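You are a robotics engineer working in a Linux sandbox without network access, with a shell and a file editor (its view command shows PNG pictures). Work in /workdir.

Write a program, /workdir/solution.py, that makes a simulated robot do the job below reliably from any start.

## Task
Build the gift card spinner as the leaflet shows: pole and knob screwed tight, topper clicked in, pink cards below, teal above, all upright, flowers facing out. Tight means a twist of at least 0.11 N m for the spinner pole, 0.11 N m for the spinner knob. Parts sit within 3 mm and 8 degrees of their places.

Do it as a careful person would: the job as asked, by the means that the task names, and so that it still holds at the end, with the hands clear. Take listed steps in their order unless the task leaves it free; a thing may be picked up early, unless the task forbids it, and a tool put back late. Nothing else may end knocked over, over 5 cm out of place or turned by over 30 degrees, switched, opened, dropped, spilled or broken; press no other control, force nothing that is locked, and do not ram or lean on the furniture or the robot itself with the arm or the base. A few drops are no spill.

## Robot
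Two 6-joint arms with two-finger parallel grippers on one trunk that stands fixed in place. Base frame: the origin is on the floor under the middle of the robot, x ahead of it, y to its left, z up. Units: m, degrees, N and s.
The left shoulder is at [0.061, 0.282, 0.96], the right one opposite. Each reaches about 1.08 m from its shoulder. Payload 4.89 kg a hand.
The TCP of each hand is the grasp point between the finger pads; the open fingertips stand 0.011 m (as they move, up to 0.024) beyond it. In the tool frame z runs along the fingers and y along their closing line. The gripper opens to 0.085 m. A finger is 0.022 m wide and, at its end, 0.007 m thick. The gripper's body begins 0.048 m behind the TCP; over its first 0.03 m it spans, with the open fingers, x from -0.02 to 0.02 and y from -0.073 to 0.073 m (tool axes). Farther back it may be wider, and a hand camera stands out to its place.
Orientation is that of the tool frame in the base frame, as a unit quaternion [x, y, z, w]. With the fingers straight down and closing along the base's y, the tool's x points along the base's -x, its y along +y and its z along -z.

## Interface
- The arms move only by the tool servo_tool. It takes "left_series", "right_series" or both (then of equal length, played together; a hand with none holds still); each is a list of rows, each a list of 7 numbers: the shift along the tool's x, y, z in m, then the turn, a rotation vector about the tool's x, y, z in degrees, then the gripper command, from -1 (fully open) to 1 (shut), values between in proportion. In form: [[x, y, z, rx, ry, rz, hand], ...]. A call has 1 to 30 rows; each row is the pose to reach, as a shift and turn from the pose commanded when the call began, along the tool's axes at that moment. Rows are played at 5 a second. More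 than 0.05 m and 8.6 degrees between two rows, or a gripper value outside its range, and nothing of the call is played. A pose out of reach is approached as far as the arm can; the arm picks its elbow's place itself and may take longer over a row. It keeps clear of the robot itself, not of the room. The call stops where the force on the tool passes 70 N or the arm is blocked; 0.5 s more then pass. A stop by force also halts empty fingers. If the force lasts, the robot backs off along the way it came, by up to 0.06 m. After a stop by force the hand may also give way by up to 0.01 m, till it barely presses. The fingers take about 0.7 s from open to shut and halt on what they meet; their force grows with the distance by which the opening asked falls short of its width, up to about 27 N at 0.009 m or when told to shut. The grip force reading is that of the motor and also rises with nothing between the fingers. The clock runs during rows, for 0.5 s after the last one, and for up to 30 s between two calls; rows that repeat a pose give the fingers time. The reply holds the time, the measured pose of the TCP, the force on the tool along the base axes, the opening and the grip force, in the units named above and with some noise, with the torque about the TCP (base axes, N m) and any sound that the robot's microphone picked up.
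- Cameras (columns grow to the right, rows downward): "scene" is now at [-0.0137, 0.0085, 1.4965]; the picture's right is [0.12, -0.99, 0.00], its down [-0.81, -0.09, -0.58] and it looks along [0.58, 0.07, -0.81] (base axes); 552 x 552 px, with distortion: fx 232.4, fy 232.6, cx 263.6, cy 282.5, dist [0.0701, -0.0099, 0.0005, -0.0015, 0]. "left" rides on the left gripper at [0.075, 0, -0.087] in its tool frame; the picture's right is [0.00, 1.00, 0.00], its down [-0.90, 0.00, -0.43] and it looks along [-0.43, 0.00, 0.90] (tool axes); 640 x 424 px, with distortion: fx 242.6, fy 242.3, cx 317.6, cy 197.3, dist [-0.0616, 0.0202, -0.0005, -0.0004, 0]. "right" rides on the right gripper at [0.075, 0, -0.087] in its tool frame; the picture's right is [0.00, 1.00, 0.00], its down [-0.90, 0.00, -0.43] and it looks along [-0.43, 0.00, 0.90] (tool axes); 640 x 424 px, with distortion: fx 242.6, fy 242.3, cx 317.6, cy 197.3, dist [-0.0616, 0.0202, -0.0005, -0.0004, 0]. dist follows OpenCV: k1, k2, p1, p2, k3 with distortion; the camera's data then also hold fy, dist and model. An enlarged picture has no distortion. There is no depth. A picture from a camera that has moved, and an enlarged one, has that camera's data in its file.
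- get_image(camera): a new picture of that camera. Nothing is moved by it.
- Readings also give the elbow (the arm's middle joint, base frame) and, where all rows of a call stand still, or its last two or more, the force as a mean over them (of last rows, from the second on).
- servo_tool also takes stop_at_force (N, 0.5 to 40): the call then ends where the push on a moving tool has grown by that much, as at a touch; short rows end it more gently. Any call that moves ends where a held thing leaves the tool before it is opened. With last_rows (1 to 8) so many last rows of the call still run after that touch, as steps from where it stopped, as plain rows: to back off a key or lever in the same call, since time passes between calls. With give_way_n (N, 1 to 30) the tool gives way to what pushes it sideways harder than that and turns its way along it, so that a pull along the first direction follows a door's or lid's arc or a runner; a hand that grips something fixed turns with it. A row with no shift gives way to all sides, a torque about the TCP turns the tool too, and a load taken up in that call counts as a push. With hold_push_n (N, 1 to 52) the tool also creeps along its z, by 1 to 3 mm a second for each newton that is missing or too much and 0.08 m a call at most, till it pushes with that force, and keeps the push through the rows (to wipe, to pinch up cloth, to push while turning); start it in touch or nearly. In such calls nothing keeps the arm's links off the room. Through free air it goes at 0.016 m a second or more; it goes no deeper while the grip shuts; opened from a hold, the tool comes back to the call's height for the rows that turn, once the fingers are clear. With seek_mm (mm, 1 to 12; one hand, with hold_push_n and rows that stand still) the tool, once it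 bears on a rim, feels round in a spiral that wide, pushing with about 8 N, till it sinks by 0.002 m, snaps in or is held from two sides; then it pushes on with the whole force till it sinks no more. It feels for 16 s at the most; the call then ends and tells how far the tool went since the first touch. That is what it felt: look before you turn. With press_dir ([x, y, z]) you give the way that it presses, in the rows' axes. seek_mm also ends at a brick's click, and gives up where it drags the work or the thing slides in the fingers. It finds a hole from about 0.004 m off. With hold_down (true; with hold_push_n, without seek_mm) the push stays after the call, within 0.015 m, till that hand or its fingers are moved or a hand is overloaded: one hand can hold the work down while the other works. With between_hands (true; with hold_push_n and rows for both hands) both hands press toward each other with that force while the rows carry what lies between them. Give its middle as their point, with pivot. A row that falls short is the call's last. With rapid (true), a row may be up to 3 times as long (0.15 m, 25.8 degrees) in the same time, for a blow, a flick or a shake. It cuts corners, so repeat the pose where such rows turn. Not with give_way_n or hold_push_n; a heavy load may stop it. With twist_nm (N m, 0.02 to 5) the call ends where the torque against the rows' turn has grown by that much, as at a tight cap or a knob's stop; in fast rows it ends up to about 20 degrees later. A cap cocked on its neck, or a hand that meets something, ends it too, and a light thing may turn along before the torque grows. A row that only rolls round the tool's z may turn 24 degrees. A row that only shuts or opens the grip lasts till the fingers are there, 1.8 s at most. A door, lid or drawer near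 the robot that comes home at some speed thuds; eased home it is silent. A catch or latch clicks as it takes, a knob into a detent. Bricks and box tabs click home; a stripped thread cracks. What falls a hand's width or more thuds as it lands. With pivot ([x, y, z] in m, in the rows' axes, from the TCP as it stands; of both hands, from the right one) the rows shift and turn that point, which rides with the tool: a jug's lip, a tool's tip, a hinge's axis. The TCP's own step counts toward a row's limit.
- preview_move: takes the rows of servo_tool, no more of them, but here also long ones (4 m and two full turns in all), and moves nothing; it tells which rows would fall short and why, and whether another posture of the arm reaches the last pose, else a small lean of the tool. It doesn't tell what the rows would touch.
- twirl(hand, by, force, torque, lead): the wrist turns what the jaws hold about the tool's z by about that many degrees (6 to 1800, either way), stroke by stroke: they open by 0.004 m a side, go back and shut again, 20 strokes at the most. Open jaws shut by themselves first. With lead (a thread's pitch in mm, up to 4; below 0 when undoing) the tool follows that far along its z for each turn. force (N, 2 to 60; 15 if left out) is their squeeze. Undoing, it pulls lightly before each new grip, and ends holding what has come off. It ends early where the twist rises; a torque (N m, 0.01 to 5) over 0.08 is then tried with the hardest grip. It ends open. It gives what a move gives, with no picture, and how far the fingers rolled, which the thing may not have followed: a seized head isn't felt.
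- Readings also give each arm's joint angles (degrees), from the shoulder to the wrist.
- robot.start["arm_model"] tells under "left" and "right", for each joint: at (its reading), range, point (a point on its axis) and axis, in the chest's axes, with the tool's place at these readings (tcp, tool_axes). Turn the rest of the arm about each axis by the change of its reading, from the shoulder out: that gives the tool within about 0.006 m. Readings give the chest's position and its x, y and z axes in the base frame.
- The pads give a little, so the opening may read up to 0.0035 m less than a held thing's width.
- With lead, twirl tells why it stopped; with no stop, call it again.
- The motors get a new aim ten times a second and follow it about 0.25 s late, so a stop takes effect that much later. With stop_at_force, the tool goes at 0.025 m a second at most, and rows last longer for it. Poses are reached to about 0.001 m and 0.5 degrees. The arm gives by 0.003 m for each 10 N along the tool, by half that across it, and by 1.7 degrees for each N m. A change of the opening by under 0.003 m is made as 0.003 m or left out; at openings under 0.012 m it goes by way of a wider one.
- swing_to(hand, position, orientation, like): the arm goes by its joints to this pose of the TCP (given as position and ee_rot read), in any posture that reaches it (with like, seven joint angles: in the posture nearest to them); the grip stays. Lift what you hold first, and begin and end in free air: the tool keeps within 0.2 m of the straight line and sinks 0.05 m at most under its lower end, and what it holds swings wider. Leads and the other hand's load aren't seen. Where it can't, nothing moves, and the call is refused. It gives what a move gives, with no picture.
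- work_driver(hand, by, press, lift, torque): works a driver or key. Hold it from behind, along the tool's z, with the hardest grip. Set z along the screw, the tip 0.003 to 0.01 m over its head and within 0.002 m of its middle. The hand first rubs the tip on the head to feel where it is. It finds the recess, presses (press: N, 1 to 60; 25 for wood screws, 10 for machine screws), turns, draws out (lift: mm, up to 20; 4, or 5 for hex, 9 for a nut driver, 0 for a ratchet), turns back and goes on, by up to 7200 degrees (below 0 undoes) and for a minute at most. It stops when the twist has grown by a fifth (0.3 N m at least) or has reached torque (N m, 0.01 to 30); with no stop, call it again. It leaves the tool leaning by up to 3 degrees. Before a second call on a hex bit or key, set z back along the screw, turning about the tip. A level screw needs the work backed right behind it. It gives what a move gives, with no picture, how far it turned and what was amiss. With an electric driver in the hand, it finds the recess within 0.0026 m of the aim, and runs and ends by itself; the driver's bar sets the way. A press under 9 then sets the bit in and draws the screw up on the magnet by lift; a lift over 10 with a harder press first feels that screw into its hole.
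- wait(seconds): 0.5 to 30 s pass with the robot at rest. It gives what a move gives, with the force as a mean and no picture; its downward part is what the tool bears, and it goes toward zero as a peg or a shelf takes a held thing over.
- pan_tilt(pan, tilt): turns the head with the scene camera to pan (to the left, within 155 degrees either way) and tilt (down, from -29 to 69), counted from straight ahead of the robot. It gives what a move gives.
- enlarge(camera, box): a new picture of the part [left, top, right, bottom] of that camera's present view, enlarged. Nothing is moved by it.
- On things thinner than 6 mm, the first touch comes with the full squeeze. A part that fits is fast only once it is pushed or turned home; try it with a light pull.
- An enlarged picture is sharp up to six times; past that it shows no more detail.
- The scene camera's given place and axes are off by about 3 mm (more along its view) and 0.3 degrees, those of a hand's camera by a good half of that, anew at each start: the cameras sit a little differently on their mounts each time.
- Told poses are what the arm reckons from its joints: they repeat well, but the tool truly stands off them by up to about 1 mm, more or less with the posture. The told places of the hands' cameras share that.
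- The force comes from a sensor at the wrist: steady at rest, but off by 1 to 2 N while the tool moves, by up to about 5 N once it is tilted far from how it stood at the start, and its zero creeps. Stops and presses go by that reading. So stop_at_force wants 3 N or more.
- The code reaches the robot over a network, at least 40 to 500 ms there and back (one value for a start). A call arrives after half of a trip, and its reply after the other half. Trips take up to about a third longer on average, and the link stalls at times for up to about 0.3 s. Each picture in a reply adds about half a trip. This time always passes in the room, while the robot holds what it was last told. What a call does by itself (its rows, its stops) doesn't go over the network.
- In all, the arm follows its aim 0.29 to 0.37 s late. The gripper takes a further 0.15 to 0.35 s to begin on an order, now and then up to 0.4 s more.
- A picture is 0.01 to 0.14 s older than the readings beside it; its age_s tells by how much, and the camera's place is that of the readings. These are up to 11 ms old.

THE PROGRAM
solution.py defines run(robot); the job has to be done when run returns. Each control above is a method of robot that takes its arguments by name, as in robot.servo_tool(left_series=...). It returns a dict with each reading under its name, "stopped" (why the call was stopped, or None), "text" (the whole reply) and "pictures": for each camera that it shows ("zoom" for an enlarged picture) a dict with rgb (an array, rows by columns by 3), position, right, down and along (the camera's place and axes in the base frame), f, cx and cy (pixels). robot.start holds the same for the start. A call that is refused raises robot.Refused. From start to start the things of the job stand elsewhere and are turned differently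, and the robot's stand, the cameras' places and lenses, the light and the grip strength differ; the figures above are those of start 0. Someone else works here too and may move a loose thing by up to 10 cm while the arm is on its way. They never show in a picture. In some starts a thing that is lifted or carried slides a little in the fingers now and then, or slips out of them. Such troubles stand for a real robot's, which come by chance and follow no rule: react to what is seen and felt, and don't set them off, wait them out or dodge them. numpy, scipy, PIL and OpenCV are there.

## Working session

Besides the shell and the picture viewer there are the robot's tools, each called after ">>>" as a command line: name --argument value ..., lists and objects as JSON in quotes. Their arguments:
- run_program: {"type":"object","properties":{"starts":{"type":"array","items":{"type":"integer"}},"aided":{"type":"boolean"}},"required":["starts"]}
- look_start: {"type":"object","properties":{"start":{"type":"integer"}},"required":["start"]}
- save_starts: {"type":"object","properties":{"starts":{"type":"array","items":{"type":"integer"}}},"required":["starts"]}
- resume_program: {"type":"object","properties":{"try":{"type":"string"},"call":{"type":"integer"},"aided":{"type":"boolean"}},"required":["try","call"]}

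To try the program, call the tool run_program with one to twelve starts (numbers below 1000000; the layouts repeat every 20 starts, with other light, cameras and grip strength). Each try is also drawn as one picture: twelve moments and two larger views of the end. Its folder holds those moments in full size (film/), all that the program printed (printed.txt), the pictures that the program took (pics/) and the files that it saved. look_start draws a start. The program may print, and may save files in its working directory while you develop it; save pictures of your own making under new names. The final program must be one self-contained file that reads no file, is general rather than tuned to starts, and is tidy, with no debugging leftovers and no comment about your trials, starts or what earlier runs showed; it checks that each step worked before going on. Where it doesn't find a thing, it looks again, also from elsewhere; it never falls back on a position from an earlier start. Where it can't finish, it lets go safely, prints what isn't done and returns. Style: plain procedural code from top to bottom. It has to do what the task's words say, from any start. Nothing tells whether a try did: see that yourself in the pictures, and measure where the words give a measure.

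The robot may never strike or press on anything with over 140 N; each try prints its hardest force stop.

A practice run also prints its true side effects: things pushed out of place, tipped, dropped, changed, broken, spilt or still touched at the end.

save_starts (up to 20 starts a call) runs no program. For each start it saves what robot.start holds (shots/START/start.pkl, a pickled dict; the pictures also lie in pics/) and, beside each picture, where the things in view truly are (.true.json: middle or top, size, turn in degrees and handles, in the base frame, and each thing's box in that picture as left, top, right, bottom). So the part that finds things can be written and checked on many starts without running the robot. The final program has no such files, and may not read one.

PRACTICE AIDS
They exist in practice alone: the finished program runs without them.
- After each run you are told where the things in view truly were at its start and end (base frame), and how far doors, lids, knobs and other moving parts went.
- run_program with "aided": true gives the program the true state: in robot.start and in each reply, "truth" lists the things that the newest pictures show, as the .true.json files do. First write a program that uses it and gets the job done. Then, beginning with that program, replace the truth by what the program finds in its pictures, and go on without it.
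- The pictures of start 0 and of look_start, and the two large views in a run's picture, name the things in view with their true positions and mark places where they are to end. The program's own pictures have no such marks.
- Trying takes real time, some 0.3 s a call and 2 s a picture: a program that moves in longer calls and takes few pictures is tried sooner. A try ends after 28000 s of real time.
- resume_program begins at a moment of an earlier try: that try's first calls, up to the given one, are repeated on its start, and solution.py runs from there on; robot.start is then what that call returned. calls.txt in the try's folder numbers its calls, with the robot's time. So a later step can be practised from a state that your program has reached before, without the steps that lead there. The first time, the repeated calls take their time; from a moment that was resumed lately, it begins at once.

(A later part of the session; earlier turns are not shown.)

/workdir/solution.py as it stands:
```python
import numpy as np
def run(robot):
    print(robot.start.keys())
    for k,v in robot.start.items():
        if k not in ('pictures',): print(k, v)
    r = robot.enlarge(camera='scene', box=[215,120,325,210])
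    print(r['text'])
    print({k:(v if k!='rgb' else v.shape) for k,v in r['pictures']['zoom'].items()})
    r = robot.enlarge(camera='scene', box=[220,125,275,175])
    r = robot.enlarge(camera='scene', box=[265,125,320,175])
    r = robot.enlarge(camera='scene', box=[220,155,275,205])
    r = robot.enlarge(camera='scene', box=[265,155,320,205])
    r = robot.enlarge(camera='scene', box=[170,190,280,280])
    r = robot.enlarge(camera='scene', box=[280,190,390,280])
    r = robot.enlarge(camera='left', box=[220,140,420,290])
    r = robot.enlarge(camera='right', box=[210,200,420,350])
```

View /workdir/runs/002_start0/pics/001_zoom.png

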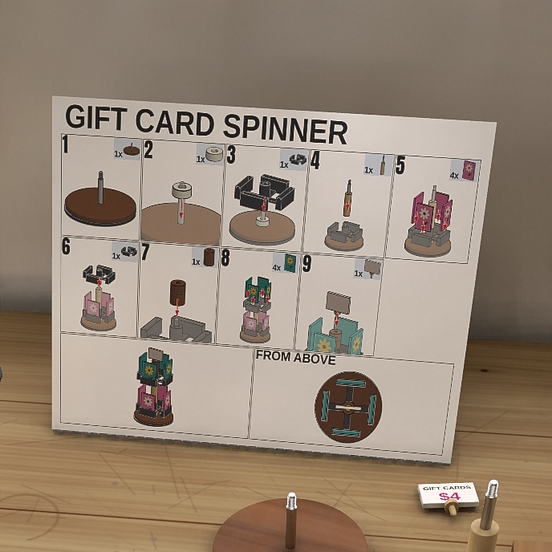

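View /workdir/runs/002_start0/film.png

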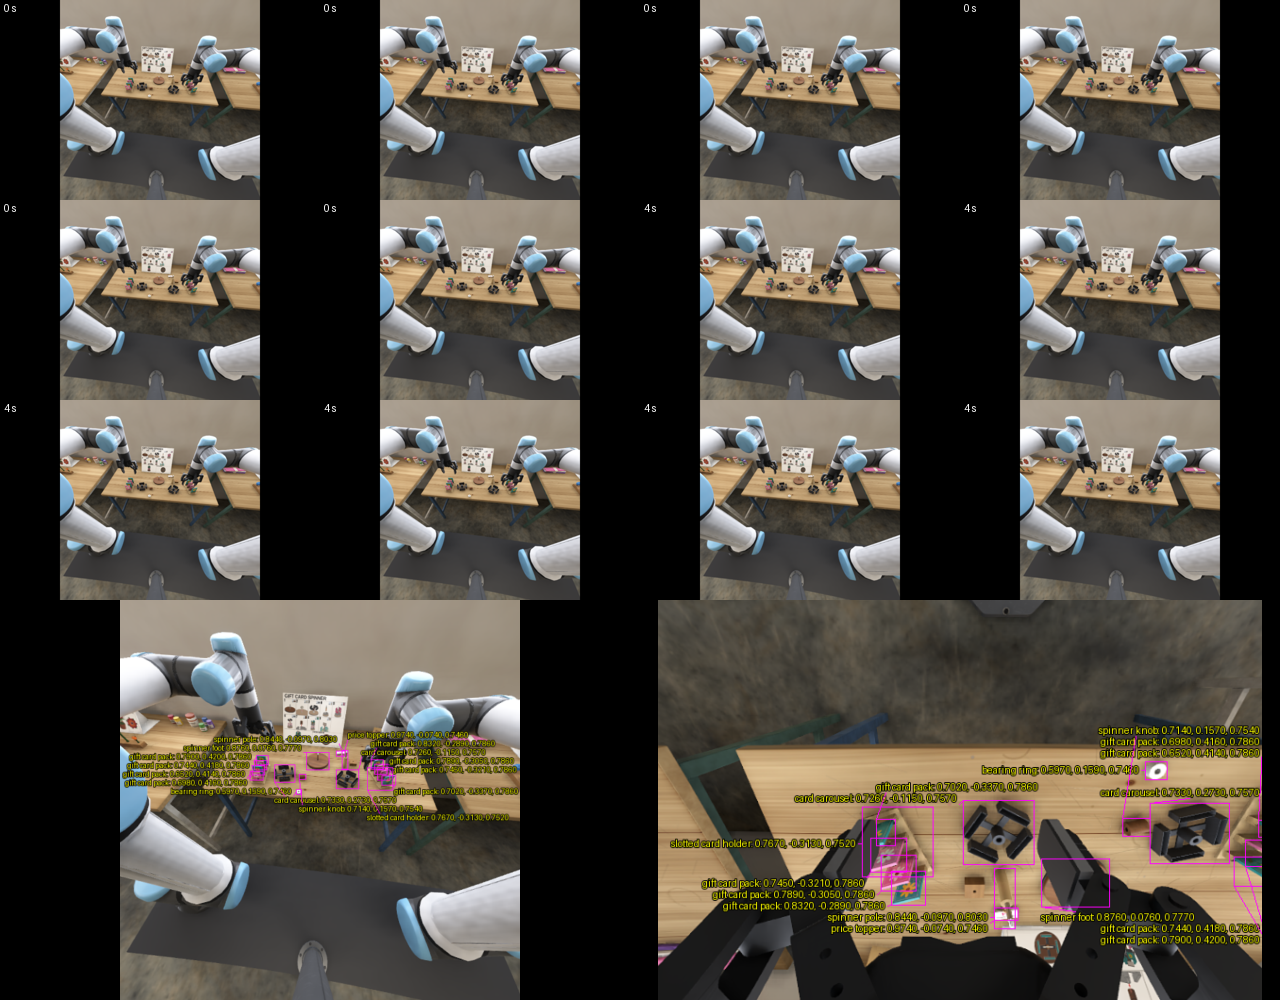

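View /workdir/runs/002_start0/pics/008_zoom.png

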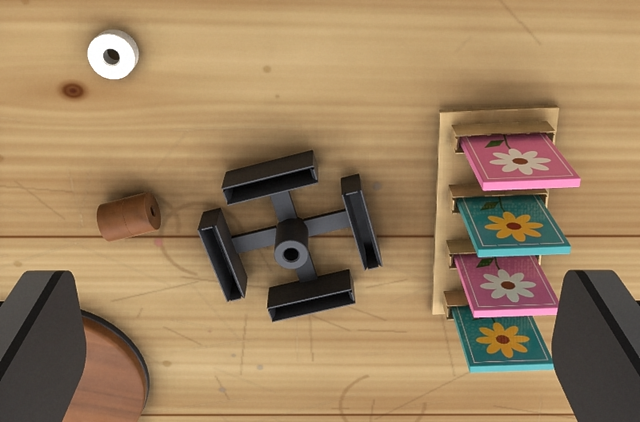

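View /workdir/runs/002_start0/pics/009_zoom.png

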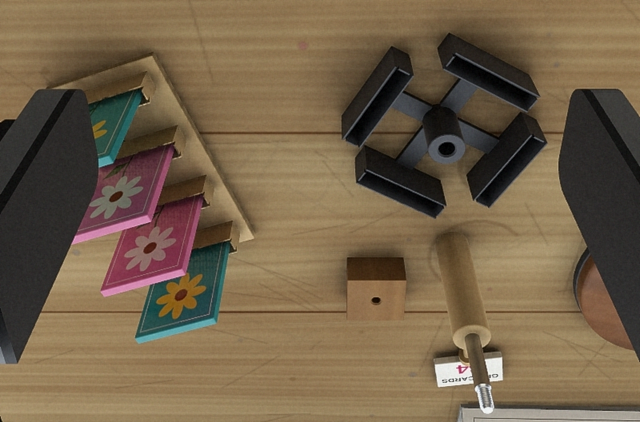

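```bash
cd /workdir; cat > tool_layout.py <<'EOF'
import json,pickle,glob
for s in range(20):
    things={}
    for c in ('scene','left','right'):
        t=json.load(open(f'shots/{s}/pics/000_{c}.true.json'))
        for o in t['things']:
            things[(o['name'],tuple(o['centre']))]=o
    st=pickle.load(open(f'shots/{s}/start.pkl','rb'))
    print('---',s, st['left_position'], st['right_position'], st['head pan, tilt'], st['chest position'])
    for k,o in sorted(things.items()):
        if o['name']=='gift card pack': continue
        print('  ',o['name'],o['centre'],o['size'],o['yaw'],o['tilt'],o['foot_top_z'], {a:b for a,b in o.items() if a not in ('name','centre','size','yaw','tilt','foot_top_z','box')})
    print('   cards',[(o['centre'],o['yaw'],o['tilt']) for k,o in sorted(things.items()) if o['name']=='gift card pack'])
EOF
python3 tool_layout.py
```

```text
--- 0 [0.5492, 0.2892, 1.0819] [0.5267, -0.1914, 1.0258] [6.7, 54.3] [-0.0001, 0.0001, 0.9599]
   bearing ring [0.597, 0.159, 0.746] [0.03, 0.03, 0.012] -2.0 0 [0.74, 0.752] {}
   card carousel [0.726, -0.115, 0.757] [0.118, 0.118, 0.034] 60.0 0 [0.74, 0.774] {}
   card carousel [0.733, 0.273, 0.757] [0.118, 0.118, 0.034] -75.0 0 [0.74, 0.774] {}
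   price topper [0.974, -0.074, 0.746] [0.056, 0.014, 0.055] 99.0 96 [0.736, 0.756] {}
   slotted card holder [0.767, -0.313, 0.752] [0.08, 0.17, 0.024] -70.0 0 [0.74, 0.764] {}
   spinner foot [0.876, 0.076, 0.777] [0.15, 0.15, 0.075] -104.0 0 [0.74, 0.815] {}
   spinner knob [0.714, 0.157, 0.754] [0.028, 0.028, 0.036] -74.0 90 [0.74, 0.768] {}
   spinner pole [0.844, -0.097, 0.803] [0.025, 0.025, 0.127] -129.0 0 [0.74, 0.867] {}
   cards [([0.652, 0.414, 0.786], -88.0, 0), ([0.698, 0.416, 0.786], -88.0, 0), ([0.702, -0.337, 0.786], -70.0, 0), ([0.744, 0.418, 0.786], -88.0, 0), ([0.745, -0.321, 0.786], -70.0, 0), ([0.789, -0.305, 0.786], -70.0, 0), ([0.79, 0.42, 0.786], -88.0, 0), ([0.832, -0.289, 0.786], -70.0, 0)]
--- 1 [0.6292, 0.407, 1.0721] [0.5548, -0.0791, 1.0289] [8.1, 45.7] [0.0, 0.0, 0.9598]
   bearing ring [0.551, 0.21, 0.746] [0.03, 0.03, 0.012] -149.0 0 [0.74, 0.752] {}
   card carousel [0.647, 0.079, 0.757] [0.118, 0.118, 0.034] -63.0 0 [0.74, 0.774] {}
   card carousel [0.684, 0.322, 0.757] [0.118, 0.118, 0.034] 71.0 0 [0.74, 0.774] {}
   price topper [0.594, -0.066, 0.746] [0.056, 0.014, 0.055] 69.0 96 [0.736, 0.756] {}
   slotted card holder [0.688, 0.49, 0.752] [0.08, 0.17, 0.024] -73.0 0 [0.74, 0.764] {}
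   spinner foot [0.833, 0.112, 0.777] [0.15, 0.15, 0.075] -103.0 0 [0.74, 0.815] {}
   spinner knob [0.66, 0.199, 0.754] [0.028, 0.028, 0.036] -131.0 90 [0.74, 0.768] {}
   spinner pole [0.775, -0.01, 0.803] [0.025, 0.025, 0.127] -64.0 0 [0.74, 0.867] {}
   cards [([0.621, 0.47, 0.786], -73.0, 0), ([0.666, 0.484, 0.786], -73.0, 0), ([0.71, 0.497, 0.786], -73.0, 0), ([0.732, -0.266, 0.786], -56.0, 0), ([0.754, 0.51, 0.786], -73.0, 0), ([0.771, -0.241, 0.786], -56.0, 0), ([0.809, -0.215, 0.786], -56.0, 0), ([0.847, -0.19, 0.786], -56.0, 0)]
--- 2 [0.6123, 0.352, 1.0915] [0.6444, -0.2421, 1.0953] [6.7, 48.4] [0.0001, 0.0001, 0.9599]
   bearing ring [0.872, 0.158, 0.746] [0.03, 0.03, 0.012] 128.0 0 [0.74, 0.752] {}
   card carousel [0.686, 0.221, 0.757] [0.118, 0.118, 0.034] -56.0 0 [0.74, 0.774] {}
   card carousel [0.725, -0.141, 0.757] [0.118, 0.118, 0.034] 179.0 0 [0.74, 0.774] {}
   price topper [0.922, -0.099, 0.746] [0.056, 0.014, 0.055] 74.0 96 [0.736, 0.756] {}
   slotted card holder [0.744, -0.285, 0.752] [0.08, 0.17, 0.024] -112.0 0 [0.74, 0.764] {}
   spinner foot [0.764, 0.031, 0.777] [0.15, 0.15, 0.075] -168.0 0 [0.74, 0.815] {}
   spinner knob [0.918, 0.098, 0.754] [0.028, 0.028, 0.036] -153.0 90 [0.74, 0.768] {}
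   spinner pole [0.838, -0.089, 0.803] [0.025, 0.025, 0.127] -86.0 0 [0.74, 0.867] {}
   cards [([0.68, -0.26, 0.786], -112.0, 0), ([0.723, -0.277, 0.786], -112.0, 0), ([0.749, 0.365, 0.786], -57.0, 0), ([0.765, -0.294, 0.786], -112.0, 0), ([0.788, 0.39, 0.786], -57.0, 0), ([0.808, -0.311, 0.786], -112.0, 0), ([0.826, 0.415, 0.786], -57.0, 0), ([0.865, 0.44, 0.786], -57.0, 0)]
--- 3 [0.6364, 0.3177, 1.0164] [0.6527, -0.2411, 1.0526] [-0.7, 34.6] [0.0001, -0.0, 0.9598]
   bearing ring [0.954, 0.201, 0.746] [0.03, 0.03, 0.012] -4.0 0 [0.74, 0.752] {}
   card carousel [0.669, -0.053, 0.757] [0.118, 0.118, 0.034] 146.0 0 [0.74, 0.774] {}
   card carousel [0.757, 0.14, 0.757] [0.118, 0.118, 0.034] 113.0 0 [0.74, 0.774] {}
   price topper [0.615, -0.312, 0.746] [0.056, 0.014, 0.055] 161.0 96 [0.736, 0.756] {}
   slotted card holder [0.793, 0.355, 0.752] [0.08, 0.17, 0.024] -80.0 0 [0.74, 0.764] {}
   spinner foot [0.873, -0.063, 0.777] [0.15, 0.15, 0.075] -3.0 0 [0.74, 0.815] {}
   spinner knob [0.612, 0.363, 0.754] [0.028, 0.028, 0.036] 25.0 90 [0.74, 0.768] {}
   spinner pole [0.766, -0.204, 0.803] [0.025, 0.025, 0.127] -97.0 0 [0.74, 0.867] {}
   cards [([0.711, -0.343, 0.786], -107.0, 0), ([0.725, 0.343, 0.786], -80.0, 0), ([0.755, -0.357, 0.786], -107.0, 0), ([0.771, 0.351, 0.786], -80.0, 0), ([0.799, -0.371, 0.786], -107.0, 0), ([0.816, 0.359, 0.786], -80.0, 0), ([0.843, -0.384, 0.786], -107.0, 0), ([0.861, 0.367, 0.786], -80.0, 0)]
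--- 4 [0.5997, 0.1757, 1.0867] [0.618, -0.3848, 0.9996] [-7.2, 49.7] [0.0002, -0.0001, 0.96]
   bearing ring [0.902, -0.05, 0.746] [0.03, 0.03, 0.012] 156.0 0 [0.74, 0.752] {}
   card carousel [0.686, -0.261, 0.757] [0.118, 0.118, 0.034] 107.0 0 [0.74, 0.774] {}
   card carousel [0.705, 0.096, 0.757] [0.118, 0.118, 0.034] 3.0 0 [0.74, 0.774] {}
   price topper [0.919, -0.124, 0.746] [0.056, 0.014, 0.055] -87.0 96 [0.736, 0.756] {}
   slotted card holder [0.872, -0.441, 0.752] [0.08, 0.17, 0.024] -87.0 0 [0.74, 0.764] {}
   spinner foot [0.785, -0.083, 0.777] [0.15, 0.15, 0.075] -90.0 0 [0.74, 0.815] {}
   spinner knob [0.94, 0.231, 0.754] [0.028, 0.028, 0.036] 2.0 90 [0.74, 0.768] {}
   spinner pole [0.84, -0.202, 0.803] [0.025, 0.025, 0.127] -89.0 0 [0.74, 0.867] {}
   cards [([0.699, 0.229, 0.786], -72.0, 0), ([0.743, 0.244, 0.786], -72.0, 0), ([0.786, 0.258, 0.786], -72.0, 0), ([0.803, -0.445, 0.786], -87.0, 0), ([0.83, 0.273, 0.786], -72.0, 0), ([0.849, -0.443, 0.786], -87.0, 0), ([0.895, -0.44, 0.786], -87.0, 0), ([0.941, -0.437, 0.786], -87.0, 0)]
--- 5 [0.5846, 0.1679, 1.0477] [0.5203, -0.3406, 1.0529] [-2.8, 49.3] [0.0, 0.0001, 0.96]
   bearing ring [0.773, 0.211, 0.746] [0.03, 0.03, 0.012] -94.0 0 [0.74, 0.752] {}
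   card carousel [0.595, -0.299, 0.757] [0.118, 0.118, 0.034] -87.0 0 [0.74, 0.774] {}
   card carousel [0.628, 0.101, 0.757] [0.118, 0.118, 0.034] -74.0 0 [0.74, 0.774] {}
   price topper [0.835, -0.199, 0.746] [0.056, 0.014, 0.055] -108.0 96 [0.736, 0.756] {}
   slotted card holder [0.63, 0.3, 0.752] [0.08, 0.17, 0.024] -59.0 0 [0.74, 0.764] {}
   spinner foot [0.577, -0.114, 0.777] [0.15, 0.15, 0.075] -1.0 0 [0.74, 0.815] {}
   spinner knob [0.728, -0.223, 0.754] [0.028, 0.028, 0.036] -13.0 90 [0.74, 0.768] {}
   spinner pole [0.692, -0.289, 0.803] [0.025, 0.025, 0.127] -117.0 0 [0.74, 0.867] {}
   cards [([0.57, 0.265, 0.786], -59.0, 0), ([0.61, 0.289, 0.786], -59.0, 0), ([0.649, 0.312, 0.786], -59.0, 0), ([0.673, -0.491, 0.786], -63.0, 0), ([0.689, 0.335, 0.786], -59.0, 0), ([0.714, -0.47, 0.786], -63.0, 0), ([0.755, -0.449, 0.786], -63.0, 0), ([0.796, -0.428, 0.786], -63.0, 0)]
--- 6 [0.5483, 0.4273, 1.0409] [0.5527, -0.0938, 1.0634] [6.0, 45.0] [0.0001, -0.0001, 0.9599]
   bearing ring [0.6, 0.1, 0.746] [0.03, 0.03, 0.012] -69.0 0 [0.74, 0.752] {}
   card carousel [0.609, 0.245, 0.757] [0.118, 0.118, 0.034] -11.0 0 [0.74, 0.774] {}
   card carousel [0.644, -0.021, 0.757] [0.118, 0.118, 0.034] 0.0 0 [0.74, 0.774] {}
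   price topper [0.901, -0.09, 0.746] [0.056, 0.014, 0.055] 161.0 96 [0.736, 0.756] {}
   slotted card holder [0.787, 0.39, 0.752] [0.08, 0.17, 0.024] -84.0 0 [0.74, 0.764] {}
   spinner foot [0.812, 0.162, 0.777] [0.15, 0.15, 0.075] -65.0 0 [0.74, 0.815] {}
   spinner knob [0.639, 0.491, 0.754] [0.028, 0.028, 0.036] -157.0 90 [0.74, 0.768] {}
   spinner pole [0.827, -0.025, 0.803] [0.025, 0.025, 0.127] -119.0 0 [0.74, 0.867] {}
   cards [([0.636, -0.319, 0.786], -51.0, 0), ([0.672, -0.29, 0.786], -51.0, 0), ([0.708, -0.261, 0.786], -51.0, 0), ([0.718, 0.382, 0.786], -84.0, 0), ([0.743, -0.232, 0.786], -51.0, 0), ([0.764, 0.387, 0.786], -84.0, 0), ([0.81, 0.392, 0.786], -84.0, 0), ([0.856, 0.397, 0.786], -84.0, 0)]
--- 7 [0.5133, 0.226, 0.9922] [0.5496, -0.2714, 1.0984] [-6.3, 46.1] [-0.0, -0.0, 0.9599]
   bearing ring [0.958, 0.168, 0.746] [0.03, 0.03, 0.012] 115.0 0 [0.74, 0.752] {}
   card carousel [0.618, -0.202, 0.757] [0.118, 0.118, 0.034] -82.0 0 [0.74, 0.774] {}
   card carousel [0.855, 0.154, 0.757] [0.118, 0.118, 0.034] -86.0 0 [0.74, 0.774] {}
   price topper [0.805, -0.346, 0.746] [0.056, 0.014, 0.055] 129.0 96 [0.736, 0.756] {}
   slotted card holder [0.64, 0.336, 0.752] [0.08, 0.17, 0.024] -67.0 0 [0.74, 0.764] {}
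   spinner foot [0.685, -0.021, 0.777] [0.15, 0.15, 0.075] -16.0 0 [0.74, 0.815] {}
   spinner knob [0.552, 0.005, 0.754] [0.028, 0.028, 0.036] 46.0 90 [0.74, 0.768] {}
   spinner pole [0.719, -0.232, 0.803] [0.025, 0.025, 0.127] -62.0 0 [0.74, 0.867] {}
   cards [([0.576, 0.308, 0.786], -67.0, 0), ([0.583, -0.37, 0.786], -103.0, 0), ([0.619, 0.327, 0.786], -67.0, 0), ([0.628, -0.381, 0.786], -103.0, 0), ([0.661, 0.345, 0.786], -67.0, 0), ([0.672, -0.391, 0.786], -103.0, 0), ([0.703, 0.363, 0.786], -67.0, 0), ([0.717, -0.402, 0.786], -103.0, 0)]
--- 8 [0.6595, 0.3457, 0.9996] [0.6448, -0.2523, 1.0862] [3.0, 56.4] [0.0, 0.0001, 0.96]
   bearing ring [0.52, 0.047, 0.746] [0.03, 0.03, 0.012] 127.0 0 [0.74, 0.752] {}
   card carousel [0.553, -0.173, 0.757] [0.118, 0.118, 0.034] -22.0 0 [0.74, 0.774] {}
   card carousel [0.574, 0.217, 0.757] [0.118, 0.118, 0.034] -176.0 0 [0.74, 0.774] {}
   price topper [0.52, -0.367, 0.746] [0.056, 0.014, 0.055] 72.0 96 [0.736, 0.756] {}
   slotted card holder [0.628, 0.401, 0.752] [0.08, 0.17, 0.024] -118.0 0 [0.74, 0.764] {}
   spinner foot [0.715, 0.02, 0.777] [0.15, 0.15, 0.075] -69.0 0 [0.74, 0.815] {}
   spinner knob [0.847, 0.153, 0.754] [0.028, 0.028, 0.036] 15.0 90 [0.74, 0.768] {}
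   spinner pole [0.787, -0.115, 0.803] [0.025, 0.025, 0.127] -86.0 0 [0.74, 0.867] {}
   cards [([0.567, 0.434, 0.786], -118.0, 0), ([0.607, 0.412, 0.786], -118.0, 0), ([0.641, -0.308, 0.786], -109.0, 0), ([0.648, 0.39, 0.786], -118.0, 0), ([0.684, -0.323, 0.786], -109.0, 0), ([0.688, 0.368, 0.786], -118.0, 0), ([0.728, -0.337, 0.786], -109.0, 0), ([0.772, -0.352, 0.786], -109.0, 0)]
--- 9 [0.5319, 0.1774, 1.0821] [0.6997, -0.334, 1.0112] [-9.7, 38.0] [-0.0001, 0.0001, 0.9598]
   bearing ring [0.695, 0.17, 0.746] [0.03, 0.03, 0.012] -22.0 0 [0.74, 0.752] {}
   card carousel [0.567, -0.237, 0.757] [0.118, 0.118, 0.034] -88.0 0 [0.74, 0.774] {}
   card carousel [0.568, 0.084, 0.757] [0.118, 0.118, 0.034] 176.0 0 [0.74, 0.774] {}
   price topper [0.695, -0.29, 0.746] [0.056, 0.014, 0.055] -158.0 96 [0.736, 0.756] {}
   sign block [0.78, -0.305, 0.751] [0.044, 0.044, 0.022] -90.0 0 [0.74, 0.762] {}
   spinner foot [0.767, -0.037, 0.777] [0.15, 0.15, 0.075] 39.0 0 [0.74, 0.815] {}
   spinner knob [0.747, 0.113, 0.754] [0.028, 0.028, 0.036] -145.0 90 [0.74, 0.768] {}
   spinner pole [0.774, -0.175, 0.803] [0.025, 0.025, 0.127] -84.0 0 [0.74, 0.867] {}
   cards [([0.55, 0.249, 0.786], -74.0, 0), ([0.594, 0.261, 0.786], -74.0, 0), ([0.613, -0.455, 0.786], -97.0, 0), ([0.639, 0.273, 0.786], -74.0, 0), ([0.659, -0.461, 0.786], -97.0, 0), ([0.683, 0.286, 0.786], -74.0, 0), ([0.704, -0.466, 0.786], -97.0, 0), ([0.75, -0.472, 0.786], -97.0, 0)]
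--- 10 [0.5433, 0.2551, 1.0088] [0.5349, -0.1679, 1.0182] [-4.4, 40.2] [0.0, -0.0001, 0.9599]
   bearing ring [0.997, 0.324, 0.746] [0.03, 0.03, 0.012] -159.0 0 [0.74, 0.752] {}
   card carousel [0.718, 0.089, 0.757] [0.118, 0.118, 0.034] 75.0 0 [0.74, 0.774] {}
   card carousel [0.768, -0.102, 0.757] [0.118, 0.118, 0.034] 54.0 0 [0.74, 0.774] {}
   price topper [0.949, -0.169, 0.746] [0.056, 0.014, 0.055] -159.0 96 [0.736, 0.756] {}
   slotted card holder [0.808, 0.291, 0.752] [0.08, 0.17, 0.024] -101.0 0 [0.74, 0.764] {}
   spinner foot [0.892, 0.086, 0.777] [0.15, 0.15, 0.075] 86.0 0 [0.74, 0.815] {}
   spinner knob [0.671, 0.239, 0.754] [0.028, 0.028, 0.036] -49.0 90 [0.74, 0.768] {}
   spinner pole [0.896, -0.088, 0.803] [0.025, 0.025, 0.127] -111.0 0 [0.74, 0.867] {}
   cards [([0.67, -0.374, 0.786], -112.0, 0), ([0.713, -0.391, 0.786], -112.0, 0), ([0.74, 0.303, 0.786], -101.0, 0), ([0.755, -0.409, 0.786], -112.0, 0), ([0.786, 0.295, 0.786], -101.0, 0), ([0.798, -0.426, 0.786], -112.0, 0), ([0.831, 0.286, 0.786], -101.0, 0), ([0.876, 0.278, 0.786], -101.0, 0)]
--- 11 [0.5818, 0.3141, 1.0671] [0.6106, -0.1056, 1.0653] [6.8, 42.3] [0.0001, -0.0001, 0.96]
   bearing ring [0.92, 0.379, 0.746] [0.03, 0.03, 0.012] -31.0 0 [0.74, 0.752] {}
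   card carousel [0.712, 0.241, 0.757] [0.118, 0.118, 0.034] -94.0 0 [0.74, 0.774] {}
   card carousel [0.776, -0.113, 0.757] [0.118, 0.118, 0.034] 177.0 0 [0.74, 0.774] {}
   price topper [0.855, 0.213, 0.746] [0.056, 0.014, 0.055] -159.0 96 [0.736, 0.756] {}
   slotted card holder [0.7, 0.411, 0.752] [0.08, 0.17, 0.024] -65.0 0 [0.74, 0.764] {}
   spinner foot [0.782, 0.077, 0.777] [0.15, 0.15, 0.075] -89.0 0 [0.74, 0.815] {}
   spinner knob [0.97, 0.47, 0.754] [0.028, 0.028, 0.036] -131.0 90 [0.74, 0.768] {}
   spinner pole [0.917, 0.026, 0.803] [0.025, 0.025, 0.127] -67.0 0 [0.74, 0.867] {}
   cards [([0.637, 0.382, 0.786], -65.0, 0), ([0.679, 0.402, 0.786], -65.0, 0), ([0.72, 0.421, 0.786], -65.0, 0), ([0.762, 0.44, 0.786], -65.0, 0), ([0.813, -0.273, 0.786], -115.0, 0), ([0.855, -0.292, 0.786], -115.0, 0), ([0.897, -0.311, 0.786], -115.0, 0), ([0.939, -0.33, 0.786], -115.0, 0)]
--- 12 [0.7023, 0.3236, 1.0185] [0.6467, -0.3024, 1.0507] [-13.0, 39.0] [0.0001, -0.0, 0.9602]
   bearing ring [0.845, -0.012, 0.746] [0.03, 0.03, 0.012] 36.0 0 [0.74, 0.752] {}
   card carousel [0.653, 0.13, 0.757] [0.118, 0.118, 0.034] 172.0 0 [0.74, 0.774] {}
   card carousel [0.727, -0.276, 0.757] [0.118, 0.118, 0.034] -82.0 0 [0.74, 0.774] {}
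   price topper [0.868, -0.097, 0.746] [0.056, 0.014, 0.055] 24.0 96 [0.736, 0.756] {}
   slotted card holder [0.841, 0.25, 0.752] [0.08, 0.17, 0.024] -124.0 0 [0.74, 0.764] {}
   spinner foot [0.69, -0.046, 0.777] [0.15, 0.15, 0.075] 86.0 0 [0.74, 0.815] {}
   spinner knob [0.927, 0.033, 0.754] [0.028, 0.028, 0.036] -128.0 90 [0.74, 0.768] {}
   spinner pole [0.941, -0.157, 0.803] [0.025, 0.025, 0.127] -106.0 0 [0.74, 0.867] {}
   cards [([0.64, -0.476, 0.786], -66.0, 0), ([0.682, -0.457, 0.786], -66.0, 0), ([0.724, -0.438, 0.786], -66.0, 0), ([0.766, -0.419, 0.786], -66.0, 0), ([0.784, 0.289, 0.786], -124.0, 0), ([0.822, 0.263, 0.786], -124.0, 0), ([0.86, 0.237, 0.786], -124.0, 0), ([0.898, 0.211, 0.786], -124.0, 0)]
--- 13 [0.5649, 0.344, 0.9975] [0.6468, -0.1319, 1.0113] [4.2, 52.2] [0.0001, 0.0001, 0.9601]
   bearing ring [0.626, 0.079, 0.746] [0.03, 0.03, 0.012] -81.0 0 [0.74, 0.752] {}
   card carousel [0.566, 0.193, 0.757] [0.118, 0.118, 0.034] 159.0 0 [0.74, 0.774] {}
   card carousel [0.669, -0.113, 0.757] [0.118, 0.118, 0.034] -25.0 0 [0.74, 0.774] {}
   price topper [0.678, -0.39, 0.746] [0.056, 0.014, 0.055] 62.0 96 [0.736, 0.756] {}
   slotted card holder [0.696, -0.259, 0.752] [0.08, 0.17, 0.024] -91.0 0 [0.74, 0.764] {}
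   spinner foot [0.802, 0.099, 0.777] [0.15, 0.15, 0.075] 172.0 0 [0.74, 0.815] {}
   spinner knob [0.873, 0.409, 0.754] [0.028, 0.028, 0.036] 161.0 90 [0.74, 0.768] {}
   spinner pole [0.883, -0.026, 0.803] [0.025, 0.025, 0.127] -68.0 0 [0.74, 0.867] {}
   cards [([0.627, -0.258, 0.786], -91.0, 0), ([0.673, -0.259, 0.786], -91.0, 0), ([0.674, 0.365, 0.786], -61.0, 0), ([0.714, 0.387, 0.786], -61.0, 0), ([0.719, -0.259, 0.786], -91.0, 0), ([0.755, 0.409, 0.786], -61.0, 0), ([0.765, -0.26, 0.786], -91.0, 0), ([0.795, 0.432, 0.786], -61.0, 0)]
--- 14 [0.5766, 0.2969, 1.0254] [0.6309, -0.2063, 1.0347] [-2.6, 44.6] [0.0, -0.0, 0.9599]
   bearing ring [0.865, 0.051, 0.746] [0.03, 0.03, 0.012] 156.0 0 [0.74, 0.752] {}
   card carousel [0.54, -0.008, 0.757] [0.118, 0.118, 0.034] -1.0 0 [0.74, 0.774] {}
   card carousel [0.601, -0.196, 0.757] [0.118, 0.118, 0.034] 174.0 0 [0.74, 0.774] {}
   price topper [0.826, -0.102, 0.746] [0.056, 0.014, 0.055] 36.0 96 [0.736, 0.756] {}
   slotted card holder [0.6, 0.329, 0.752] [0.08, 0.17, 0.024] -66.0 0 [0.74, 0.764] {}
   spinner foot [0.69, -0.03, 0.777] [0.15, 0.15, 0.075] -90.0 0 [0.74, 0.815] {}
   spinner knob [0.742, 0.136, 0.754] [0.028, 0.028, 0.036] 176.0 90 [0.74, 0.768] {}
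   spinner pole [0.764, -0.188, 0.803] [0.025, 0.025, 0.127] -72.0 0 [0.74, 0.867] {}
   cards [([0.536, 0.301, 0.786], -66.0, 0), ([0.55, -0.404, 0.786], -52.0, 0), ([0.578, 0.32, 0.786], -66.0, 0), ([0.586, -0.376, 0.786], -52.0, 0), ([0.621, 0.338, 0.786], -66.0, 0), ([0.622, -0.347, 0.786], -52.0, 0), ([0.658, -0.319, 0.786], -52.0, 0), ([0.663, 0.357, 0.786], -66.0, 0)]
--- 15 [0.676, 0.1856, 1.0016] [0.5533, -0.3466, 1.038] [-9.7, 38.4] [-0.0001, 0.0, 0.96]
   bearing ring [0.553, -0.033, 0.746] [0.03, 0.03, 0.012] -138.0 0 [0.74, 0.752] {}
   card carousel [0.575, -0.195, 0.757] [0.118, 0.118, 0.034] -57.0 0 [0.74, 0.774] {}
   card carousel [0.674, 0.117, 0.757] [0.118, 0.118, 0.034] -90.0 0 [0.74, 0.774] {}
   price topper [0.646, -0.323, 0.746] [0.056, 0.014, 0.055] -87.0 96 [0.736, 0.756] {}
   slotted card holder [0.721, 0.265, 0.752] [0.08, 0.17, 0.024] -72.0 0 [0.74, 0.764] {}
   spinner foot [0.758, -0.07, 0.777] [0.15, 0.15, 0.075] 86.0 0 [0.74, 0.815] {}
   spinner knob [0.635, -0.026, 0.754] [0.028, 0.028, 0.036] 139.0 90 [0.74, 0.768] {}
   spinner pole [0.797, -0.237, 0.803] [0.025, 0.025, 0.127] -83.0 0 [0.74, 0.867] {}
   cards [([0.653, -0.442, 0.786], -93.0, 0), ([0.656, 0.244, 0.786], -72.0, 0), ([0.699, -0.444, 0.786], -93.0, 0), ([0.699, 0.258, 0.786], -72.0, 0), ([0.743, 0.272, 0.786], -72.0, 0), ([0.745, -0.447, 0.786], -93.0, 0), ([0.787, 0.286, 0.786], -72.0, 0), ([0.791, -0.449, 0.786], -93.0, 0)]
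--- 16 [0.6173, 0.2233, 1.0054] [0.5375, -0.1588, 1.0589] [-1.8, 44.0] [-0.0001, 0.0002, 0.9601]
   bearing ring [0.611, -0.076, 0.746] [0.03, 0.03, 0.012] 7.0 0 [0.74, 0.752] {}
   card carousel [0.566, 0.065, 0.757] [0.118, 0.118, 0.034] 24.0 0 [0.74, 0.774] {}
   card carousel [0.569, -0.196, 0.757] [0.118, 0.118, 0.034] -51.0 0 [0.74, 0.774] {}
   price topper [0.546, -0.445, 0.746] [0.056, 0.014, 0.055] -159.0 96 [0.736, 0.756] {}
   slotted card holder [0.614, 0.323, 0.752] [0.08, 0.17, 0.024] -103.0 0 [0.74, 0.764] {}
   spinner foot [0.77, 0.001, 0.777] [0.15, 0.15, 0.075] -18.0 0 [0.74, 0.815] {}
   spinner knob [0.902, 0.161, 0.754] [0.028, 0.028, 0.036] 96.0 90 [0.74, 0.768] {}
   spinner pole [0.697, -0.183, 0.803] [0.025, 0.025, 0.127] -115.0 0 [0.74, 0.867] {}
   cards [([0.547, 0.338, 0.786], -103.0, 0), ([0.592, 0.328, 0.786], -103.0, 0), ([0.628, -0.359, 0.786], -93.0, 0), ([0.636, 0.318, 0.786], -103.0, 0), ([0.674, -0.362, 0.786], -93.0, 0), ([0.681, 0.308, 0.786], -103.0, 0), ([0.719, -0.364, 0.786], -93.0, 0), ([0.765, -0.367, 0.786], -93.0, 0)]
--- 17 [0.5106, 0.2314, 1.0994] [0.5296, -0.1828, 1.0249] [-5.0, 47.6] [-0.0, -0.0, 0.96]
   bearing ring [0.746, -0.153, 0.746] [0.03, 0.03, 0.012] -138.0 0 [0.74, 0.752] {}
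   card carousel [0.571, 0.178, 0.757] [0.118, 0.118, 0.034] 4.0 0 [0.74, 0.774] {}
   card carousel [0.591, -0.105, 0.757] [0.118, 0.118, 0.034] -176.0 0 [0.74, 0.774] {}
   price topper [0.565, -0.455, 0.746] [0.056, 0.014, 0.055] -90.0 96 [0.736, 0.756] {}
   slotted card holder [0.626, -0.359, 0.752] [0.08, 0.17, 0.024] -89.0 0 [0.74, 0.764] {}
   spinner foot [0.767, 0.015, 0.777] [0.15, 0.15, 0.075] -15.0 0 [0.74, 0.815] {}
   spinner knob [0.59, 0.348, 0.754] [0.028, 0.028, 0.036] 68.0 90 [0.74, 0.768] {}
   spinner pole [0.65, -0.239, 0.803] [0.025, 0.025, 0.127] -53.0 0 [0.74, 0.867] {}
   cards [([0.557, -0.36, 0.786], -89.0, 0), ([0.603, -0.359, 0.786], -89.0, 0), ([0.649, -0.358, 0.786], -89.0, 0), ([0.687, 0.334, 0.786], -85.0, 0), ([0.695, -0.358, 0.786], -89.0, 0), ([0.733, 0.338, 0.786], -85.0, 0), ([0.778, 0.342, 0.786], -85.0, 0), ([0.824, 0.346, 0.786], -85.0, 0)]
--- 18 [0.5817, 0.3881, 1.0897] [0.4167, -0.5804, 1.1238] [-1.0, 51.2] [0.0001, 0.0001, 0.9598]
   bearing ring [0.907, -0.079, 0.746] [0.03, 0.03, 0.012] 81.0 0 [0.74, 0.752] {}
   card carousel [0.656, 0.005, 0.757] [0.118, 0.118, 0.034] 99.0 0 [0.74, 0.774] {}
   card carousel [0.684, -0.16, 0.757] [0.118, 0.118, 0.034] 177.0 0 [0.74, 0.774] {}
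   price topper [0.602, -0.308, 0.746] [0.056, 0.014, 0.055] 164.0 96 [0.736, 0.756] {}
   slotted card holder [0.627, 0.355, 0.752] [0.08, 0.17, 0.024] -89.0 0 [0.74, 0.764] {}
   spinner foot [0.834, 0.08, 0.777] [0.15, 0.15, 0.075] -8.0 0 [0.74, 0.815] {}
   spinner knob [0.906, 0.251, 0.754] [0.028, 0.028, 0.036] 144.0 90 [0.74, 0.768] {}
   spinner pole [0.8, -0.111, 0.803] [0.025, 0.025, 0.127] -67.0 0 [0.74, 0.867] {}
   cards [([0.558, 0.354, 0.786], -89.0, 0), ([0.604, 0.355, 0.786], -89.0, 0), ([0.65, 0.356, 0.786], -89.0, 0), ([0.696, 0.356, 0.786], -89.0, 0), ([0.726, -0.303, 0.786], -105.0, 0), ([0.771, -0.314, 0.786], -105.0, 0), ([0.815, -0.326, 0.786], -105.0, 0), ([0.86, -0.338, 0.786], -105.0, 0)]
--- 19 [0.6089, 0.3663, 1.0205] [0.5981, -0.1264, 1.0825] [10.3, 43.2] [0.0, 0.0, 0.9601]
   bearing ring [0.79, 0.264, 0.746] [0.03, 0.03, 0.012] 151.0 0 [0.74, 0.752] {}
   card carousel [0.63, -0.107, 0.757] [0.118, 0.118, 0.034] 156.0 0 [0.74, 0.774] {}
   card carousel [0.636, 0.27, 0.757] [0.118, 0.118, 0.034] 100.0 0 [0.74, 0.774] {}
   price topper [0.606, 0.03, 0.746] [0.056, 0.014, 0.055] 101.0 96 [0.736, 0.756] {}
   slotted card holder [0.667, 0.424, 0.752] [0.08, 0.17, 0.024] -73.0 0 [0.74, 0.764] {}
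   spinner foot [0.74, 0.07, 0.777] [0.15, 0.15, 0.075] -90.0 0 [0.74, 0.815] {}
   spinner knob [0.875, 0.176, 0.754] [0.028, 0.028, 0.036] 1.0 90 [0.74, 0.768] {}
   spinner pole [0.85, 0.022, 0.803] [0.025, 0.025, 0.127] -105.0 0 [0.74, 0.867] {}
   cards [([0.59, -0.264, 0.786], -97.0, 0), ([0.601, 0.404, 0.786], -73.0, 0), ([0.636, -0.269, 0.786], -97.0, 0), ([0.645, 0.418, 0.786], -73.0, 0), ([0.682, -0.274, 0.786], -97.0, 0), ([0.688, 0.431, 0.786], -73.0, 0), ([0.727, -0.28, 0.786], -97.0, 0), ([0.732, 0.445, 0.786], -73.0, 0)]
```

```bash
cd /workdir; python3 -c "
from PIL import Image
import pickle,numpy as np
W=Image.new('RGB',(4*480,5*260))
for s in range(20):
    st=pickle.load(open(f'shots/{s}/start.pkl','rb'))
    im=Image.fromarray(st['pictures']['scene']['rgb']).crop((140,140,420,300)).resize((480,260),Image.LANCZOS)
    W.paste(im,((s%4)*480,(s//4)*260))
W.save('all.png')
print(st['pictures']['scene'].keys())
"

```

```text
dict_keys(['position', 'right', 'down', 'along', 'f', 'cx', 'cy', 'fy', 'dist', 'model', 'age_s', 'rgb'])
```

View /workdir/all.png

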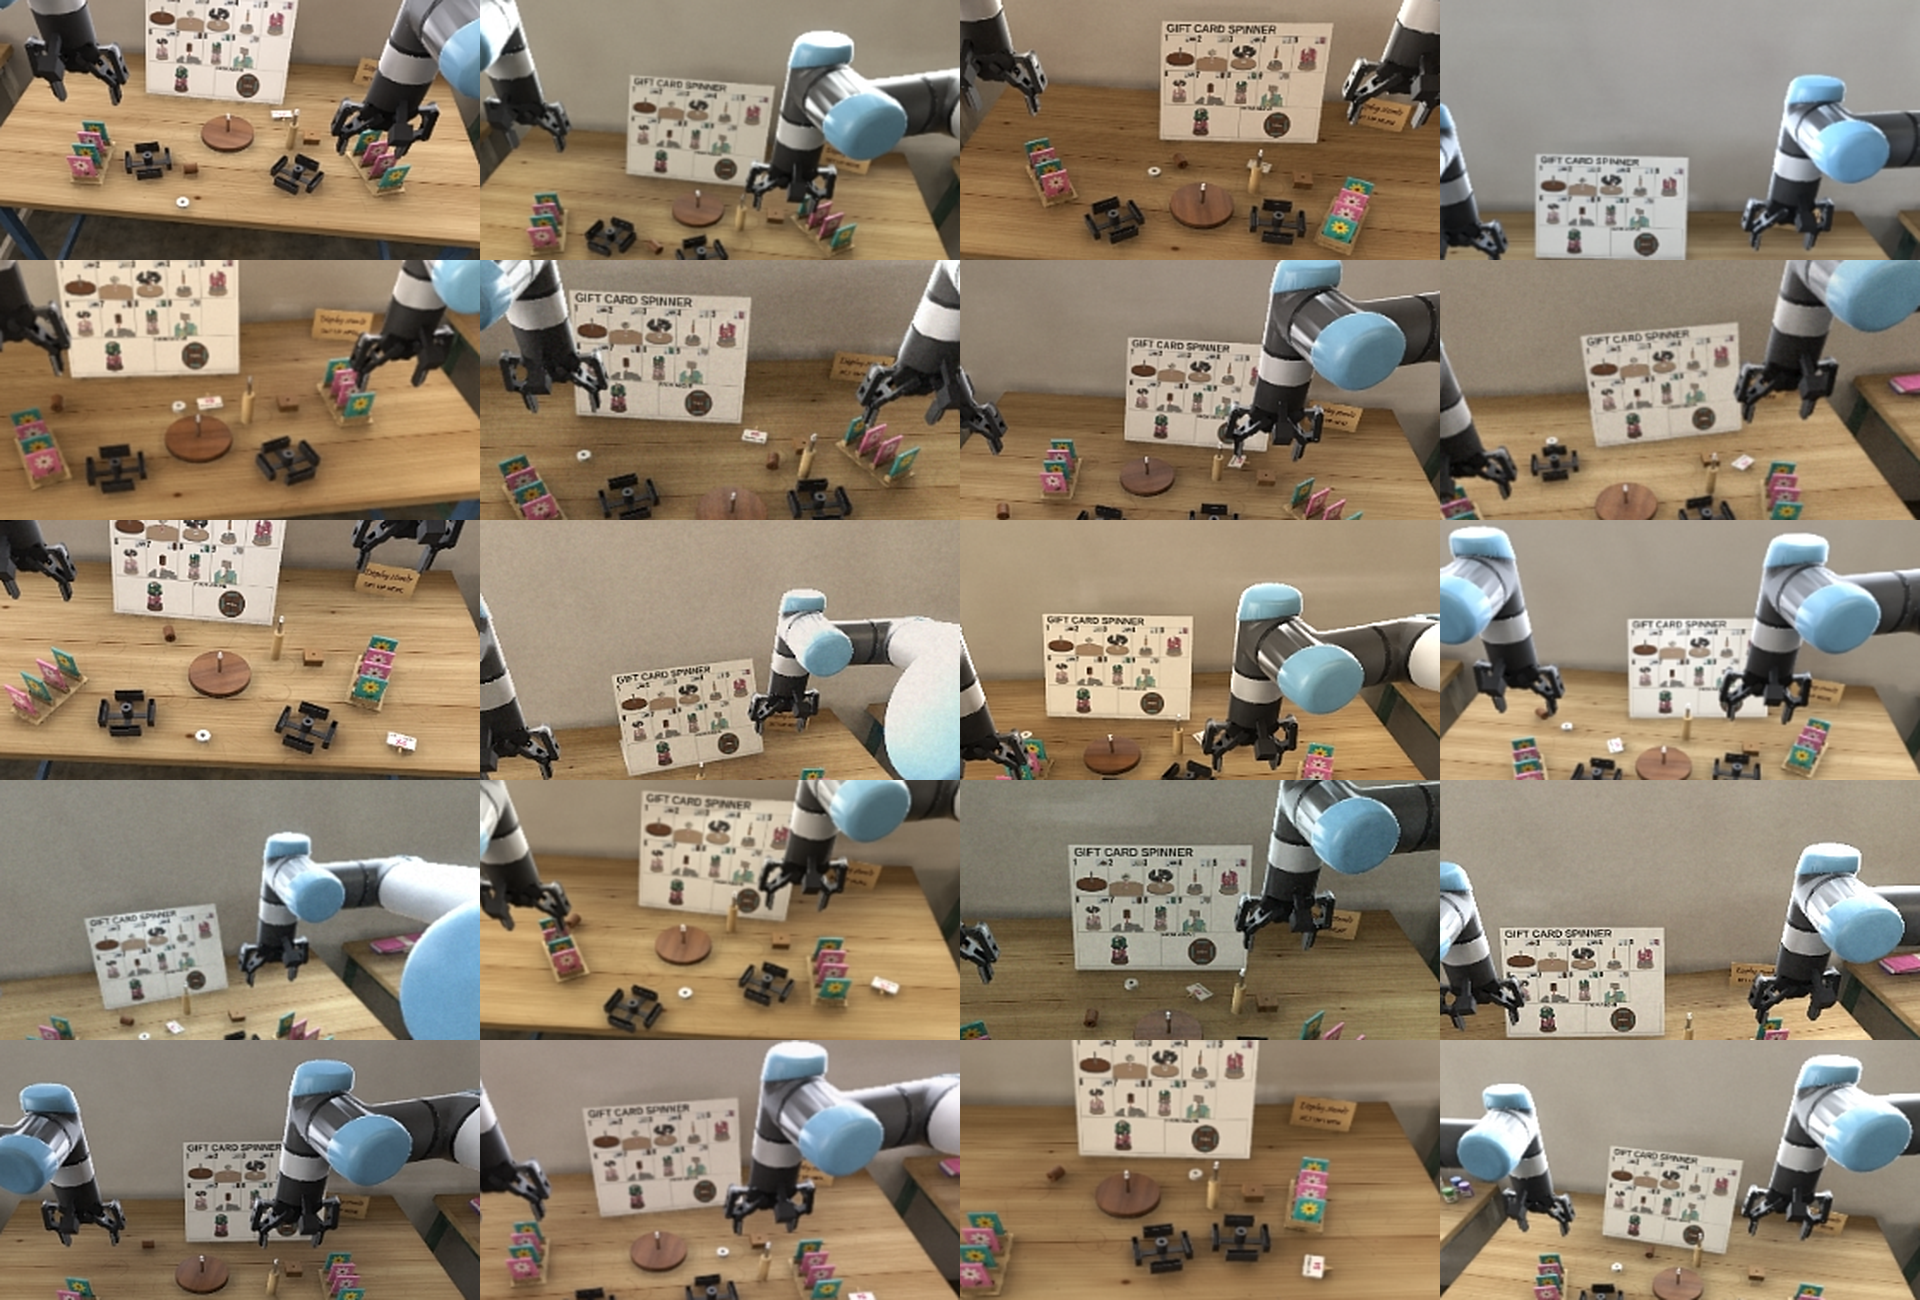

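```bash
cd /workdir; mkdir -p dev; cat > dev/xlib.py <<'EOF'
import numpy as np, cv2, json
from scipy.spatial.transform import Rotation as Rot
np.set_printoptions(precision=4, suppress=True, linewidth=160)
S = {}
DOWN = np.diag([-1.0, 1.0, -1.0])
def rz(a): return Rot.from_euler('z', a, degrees=True).as_matrix()
def ry(a): return Rot.from_euler('y', a, degrees=True).as_matrix()
def rx(a): return Rot.from_euler('x', a, degrees=True).as_matrix()
def tool(yaw=0, pitch=0):
    "pitch>0: fingers lean forward (away from camera side)"
    return rz(yaw) @ ry(-pitch) @ DOWN
def init(robot):
    S['robot'] = robot; S['r'] = robot.start; S['grip'] = {}; S['cmd']={}
    for h in ('left','right'):
        S['grip'][h] = -1.0
        S['cmd'][h] = pose(h)
def pose(h):
    r = S['r']
    return np.array(r[h+'_position']), Rot.from_quat(r[h+'_ee_rot']).as_matrix()
def gcmd(w): return float(np.clip(1-2*w/0.085,-1,1))
def call(name, **kw):
    r = getattr(S['robot'], name)(**kw)
    if 'left_position' in r: S['r'] = r
    return r
def rows_to(h, way, step=0.045, astep=8.0):
    p0, R0 = S['cmd'][h]
    out=[]; pa,Ra=p0,R0
    for p,R in way:
        rv = Rot.from_matrix(Ra.T@R).as_rotvec()
        n = max(1,int(np.ceil(max(np.linalg.norm(p-pa)/step, np.degrees(np.linalg.norm(rv))/astep))))
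        for i in range(1,n+1):
            out.append((pa+(p-pa)*i/n, Ra@Rot.from_rotvec(rv*i/n).as_matrix()))
        pa,Ra=p,R
    return out
def move(h, p=None, R=None, w=None, step=0.045, astep=8.0, hold=0, show=False, **kw):
    p0,R0=S['cmd'][h]
    p = p0 if p is None else np.array(p,float); R = R0 if R is None else R
    if w is not None: S['grip'][h]=gcmd(w)
    path = rows_to(h, [(p,R)], step, astep); path += [path[-1]]*hold
    while path:
        part, path = path[:20 if len(path)>20 and np.degrees(Rot.from_matrix(R0.T@R).magnitude())>165 else 30], path[20 if len(path)>20 and np.degrees(Rot.from_matrix(R0.T@R).magnitude())>165 else 30:]
        p0,R0=S['cmd'][h]
        rows=[[*(R0.T@(q-p0)), *Rot.from_matrix(R0.T@Q).as_rotvec(degrees=True), S['grip'][h]] for q,Q in part]
        r=call('servo_tool', **{h+'_series':[[float(x) for x in row] for row in rows]}, **kw)
        S['cmd'][h]=part[-1]
        if r['stopped'] or kw.get('hold_push_n') or kw.get('give_way_n'):
            S['cmd'][h]=pose(h)
            if r['stopped']: print('STOP', r['stopped'])
            break
    if show: rep(h)
    return r
def rep(h, tag=''):
    r=S['r']; p,R=pose(h); pc,Rc=S['cmd'][h]
    extra=[l for l in r['text'].split('\n') if not l.startswith(('left_','right_','chest','head','time_s'))]
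    print(f"{tag} t={r['time_s']} {h} p={p} err={np.round((p-pc)*1000,1)} a={np.round(Rot.from_matrix(R@Rc.T).as_rotvec(degrees=True),2)} F={r[h+'_contact_force']} M={r[h+'_moment']} w={r[h+'_grip_width']} g={r[h+'_gripper_force']}", extra if extra else '')
CAMP=np.array([0.075,0,-0.087]); CAMA=np.array([-0.4314,0,0.9022])
def look(h, target, dist, yaw=0, pitch=0, up=0.0):
    R=tool(yaw,pitch)
    a=R@ry(up)@CAMA
    p=np.array(target)-a*dist-R@CAMP
    move(h,p,R)
def project(pic, P):
    P=np.atleast_2d(P)-np.array(pic['position'])
    x,y,z=P@pic['right'],P@pic['down'],P@pic['along']
    x,y=x/z,y/z
    if 'dist' in pic:
        k1,k2,p1,p2,k3=pic['dist']; r2=x*x+y*y; k=1+k1*r2+k2*r2*r2+k3*r2**3
        x,y=x*k+2*p1*x*y+p2*(r2+2*x*x), y*k+p1*(r2+2*y*y)+2*p2*x*y
    return np.stack([pic['f']*x+pic['cx'], pic.get('fy',pic['f'])*y+pic['cy']],1)
def snap(h): return call('get_image',camera=h)['pictures'][h]
def zoom(h, target, half):
    p,R=pose(h); c=p+R@CAMP
    pic=dict(position=c,right=R[:,1],along=R@CAMA,down=np.cross(R@CAMA,R[:,1]),f=242.5,cx=318,cy=200)
    u,v=project(pic,target)[0]; s=242.5*half/np.linalg.norm(np.array(target)-c)
    box=[int(u-1.5*s),int(v-s),int(u+1.5*s),int(v+s)]
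    box=[max(0,box[0]),max(0,box[1]),min(640,box[2]),min(424,box[3])]
    return call('enlarge',camera=h,box=box)['pictures']['zoom']
def truth(name, r=None):
    return [t for t in (r or S['robot'].start)['truth'] if t['name']==name]
EOF
cat > x1.py <<'EOF'
def run(robot):
    init(robot)
    print(list(robot.start['truth'][0].keys()))
    move('left',[0.5,0.45,1.08],show=True)
    # leaflet
    move('right',[0.80,0.05,1.08],tool(0,40),show=True)
    print(S['r']['text'], S['r']['pictures'].keys())
    pic=snap('right')
    for b in ([200,60,440,220],[200,60,320,140],[320,60,440,140],[200,140,320,220],[320,140,440,220]):
        call('enlarge',camera='right',box=b)
EOF
cat dev/xlib.py x1.py > solution.py
```

```text
(no output)
```

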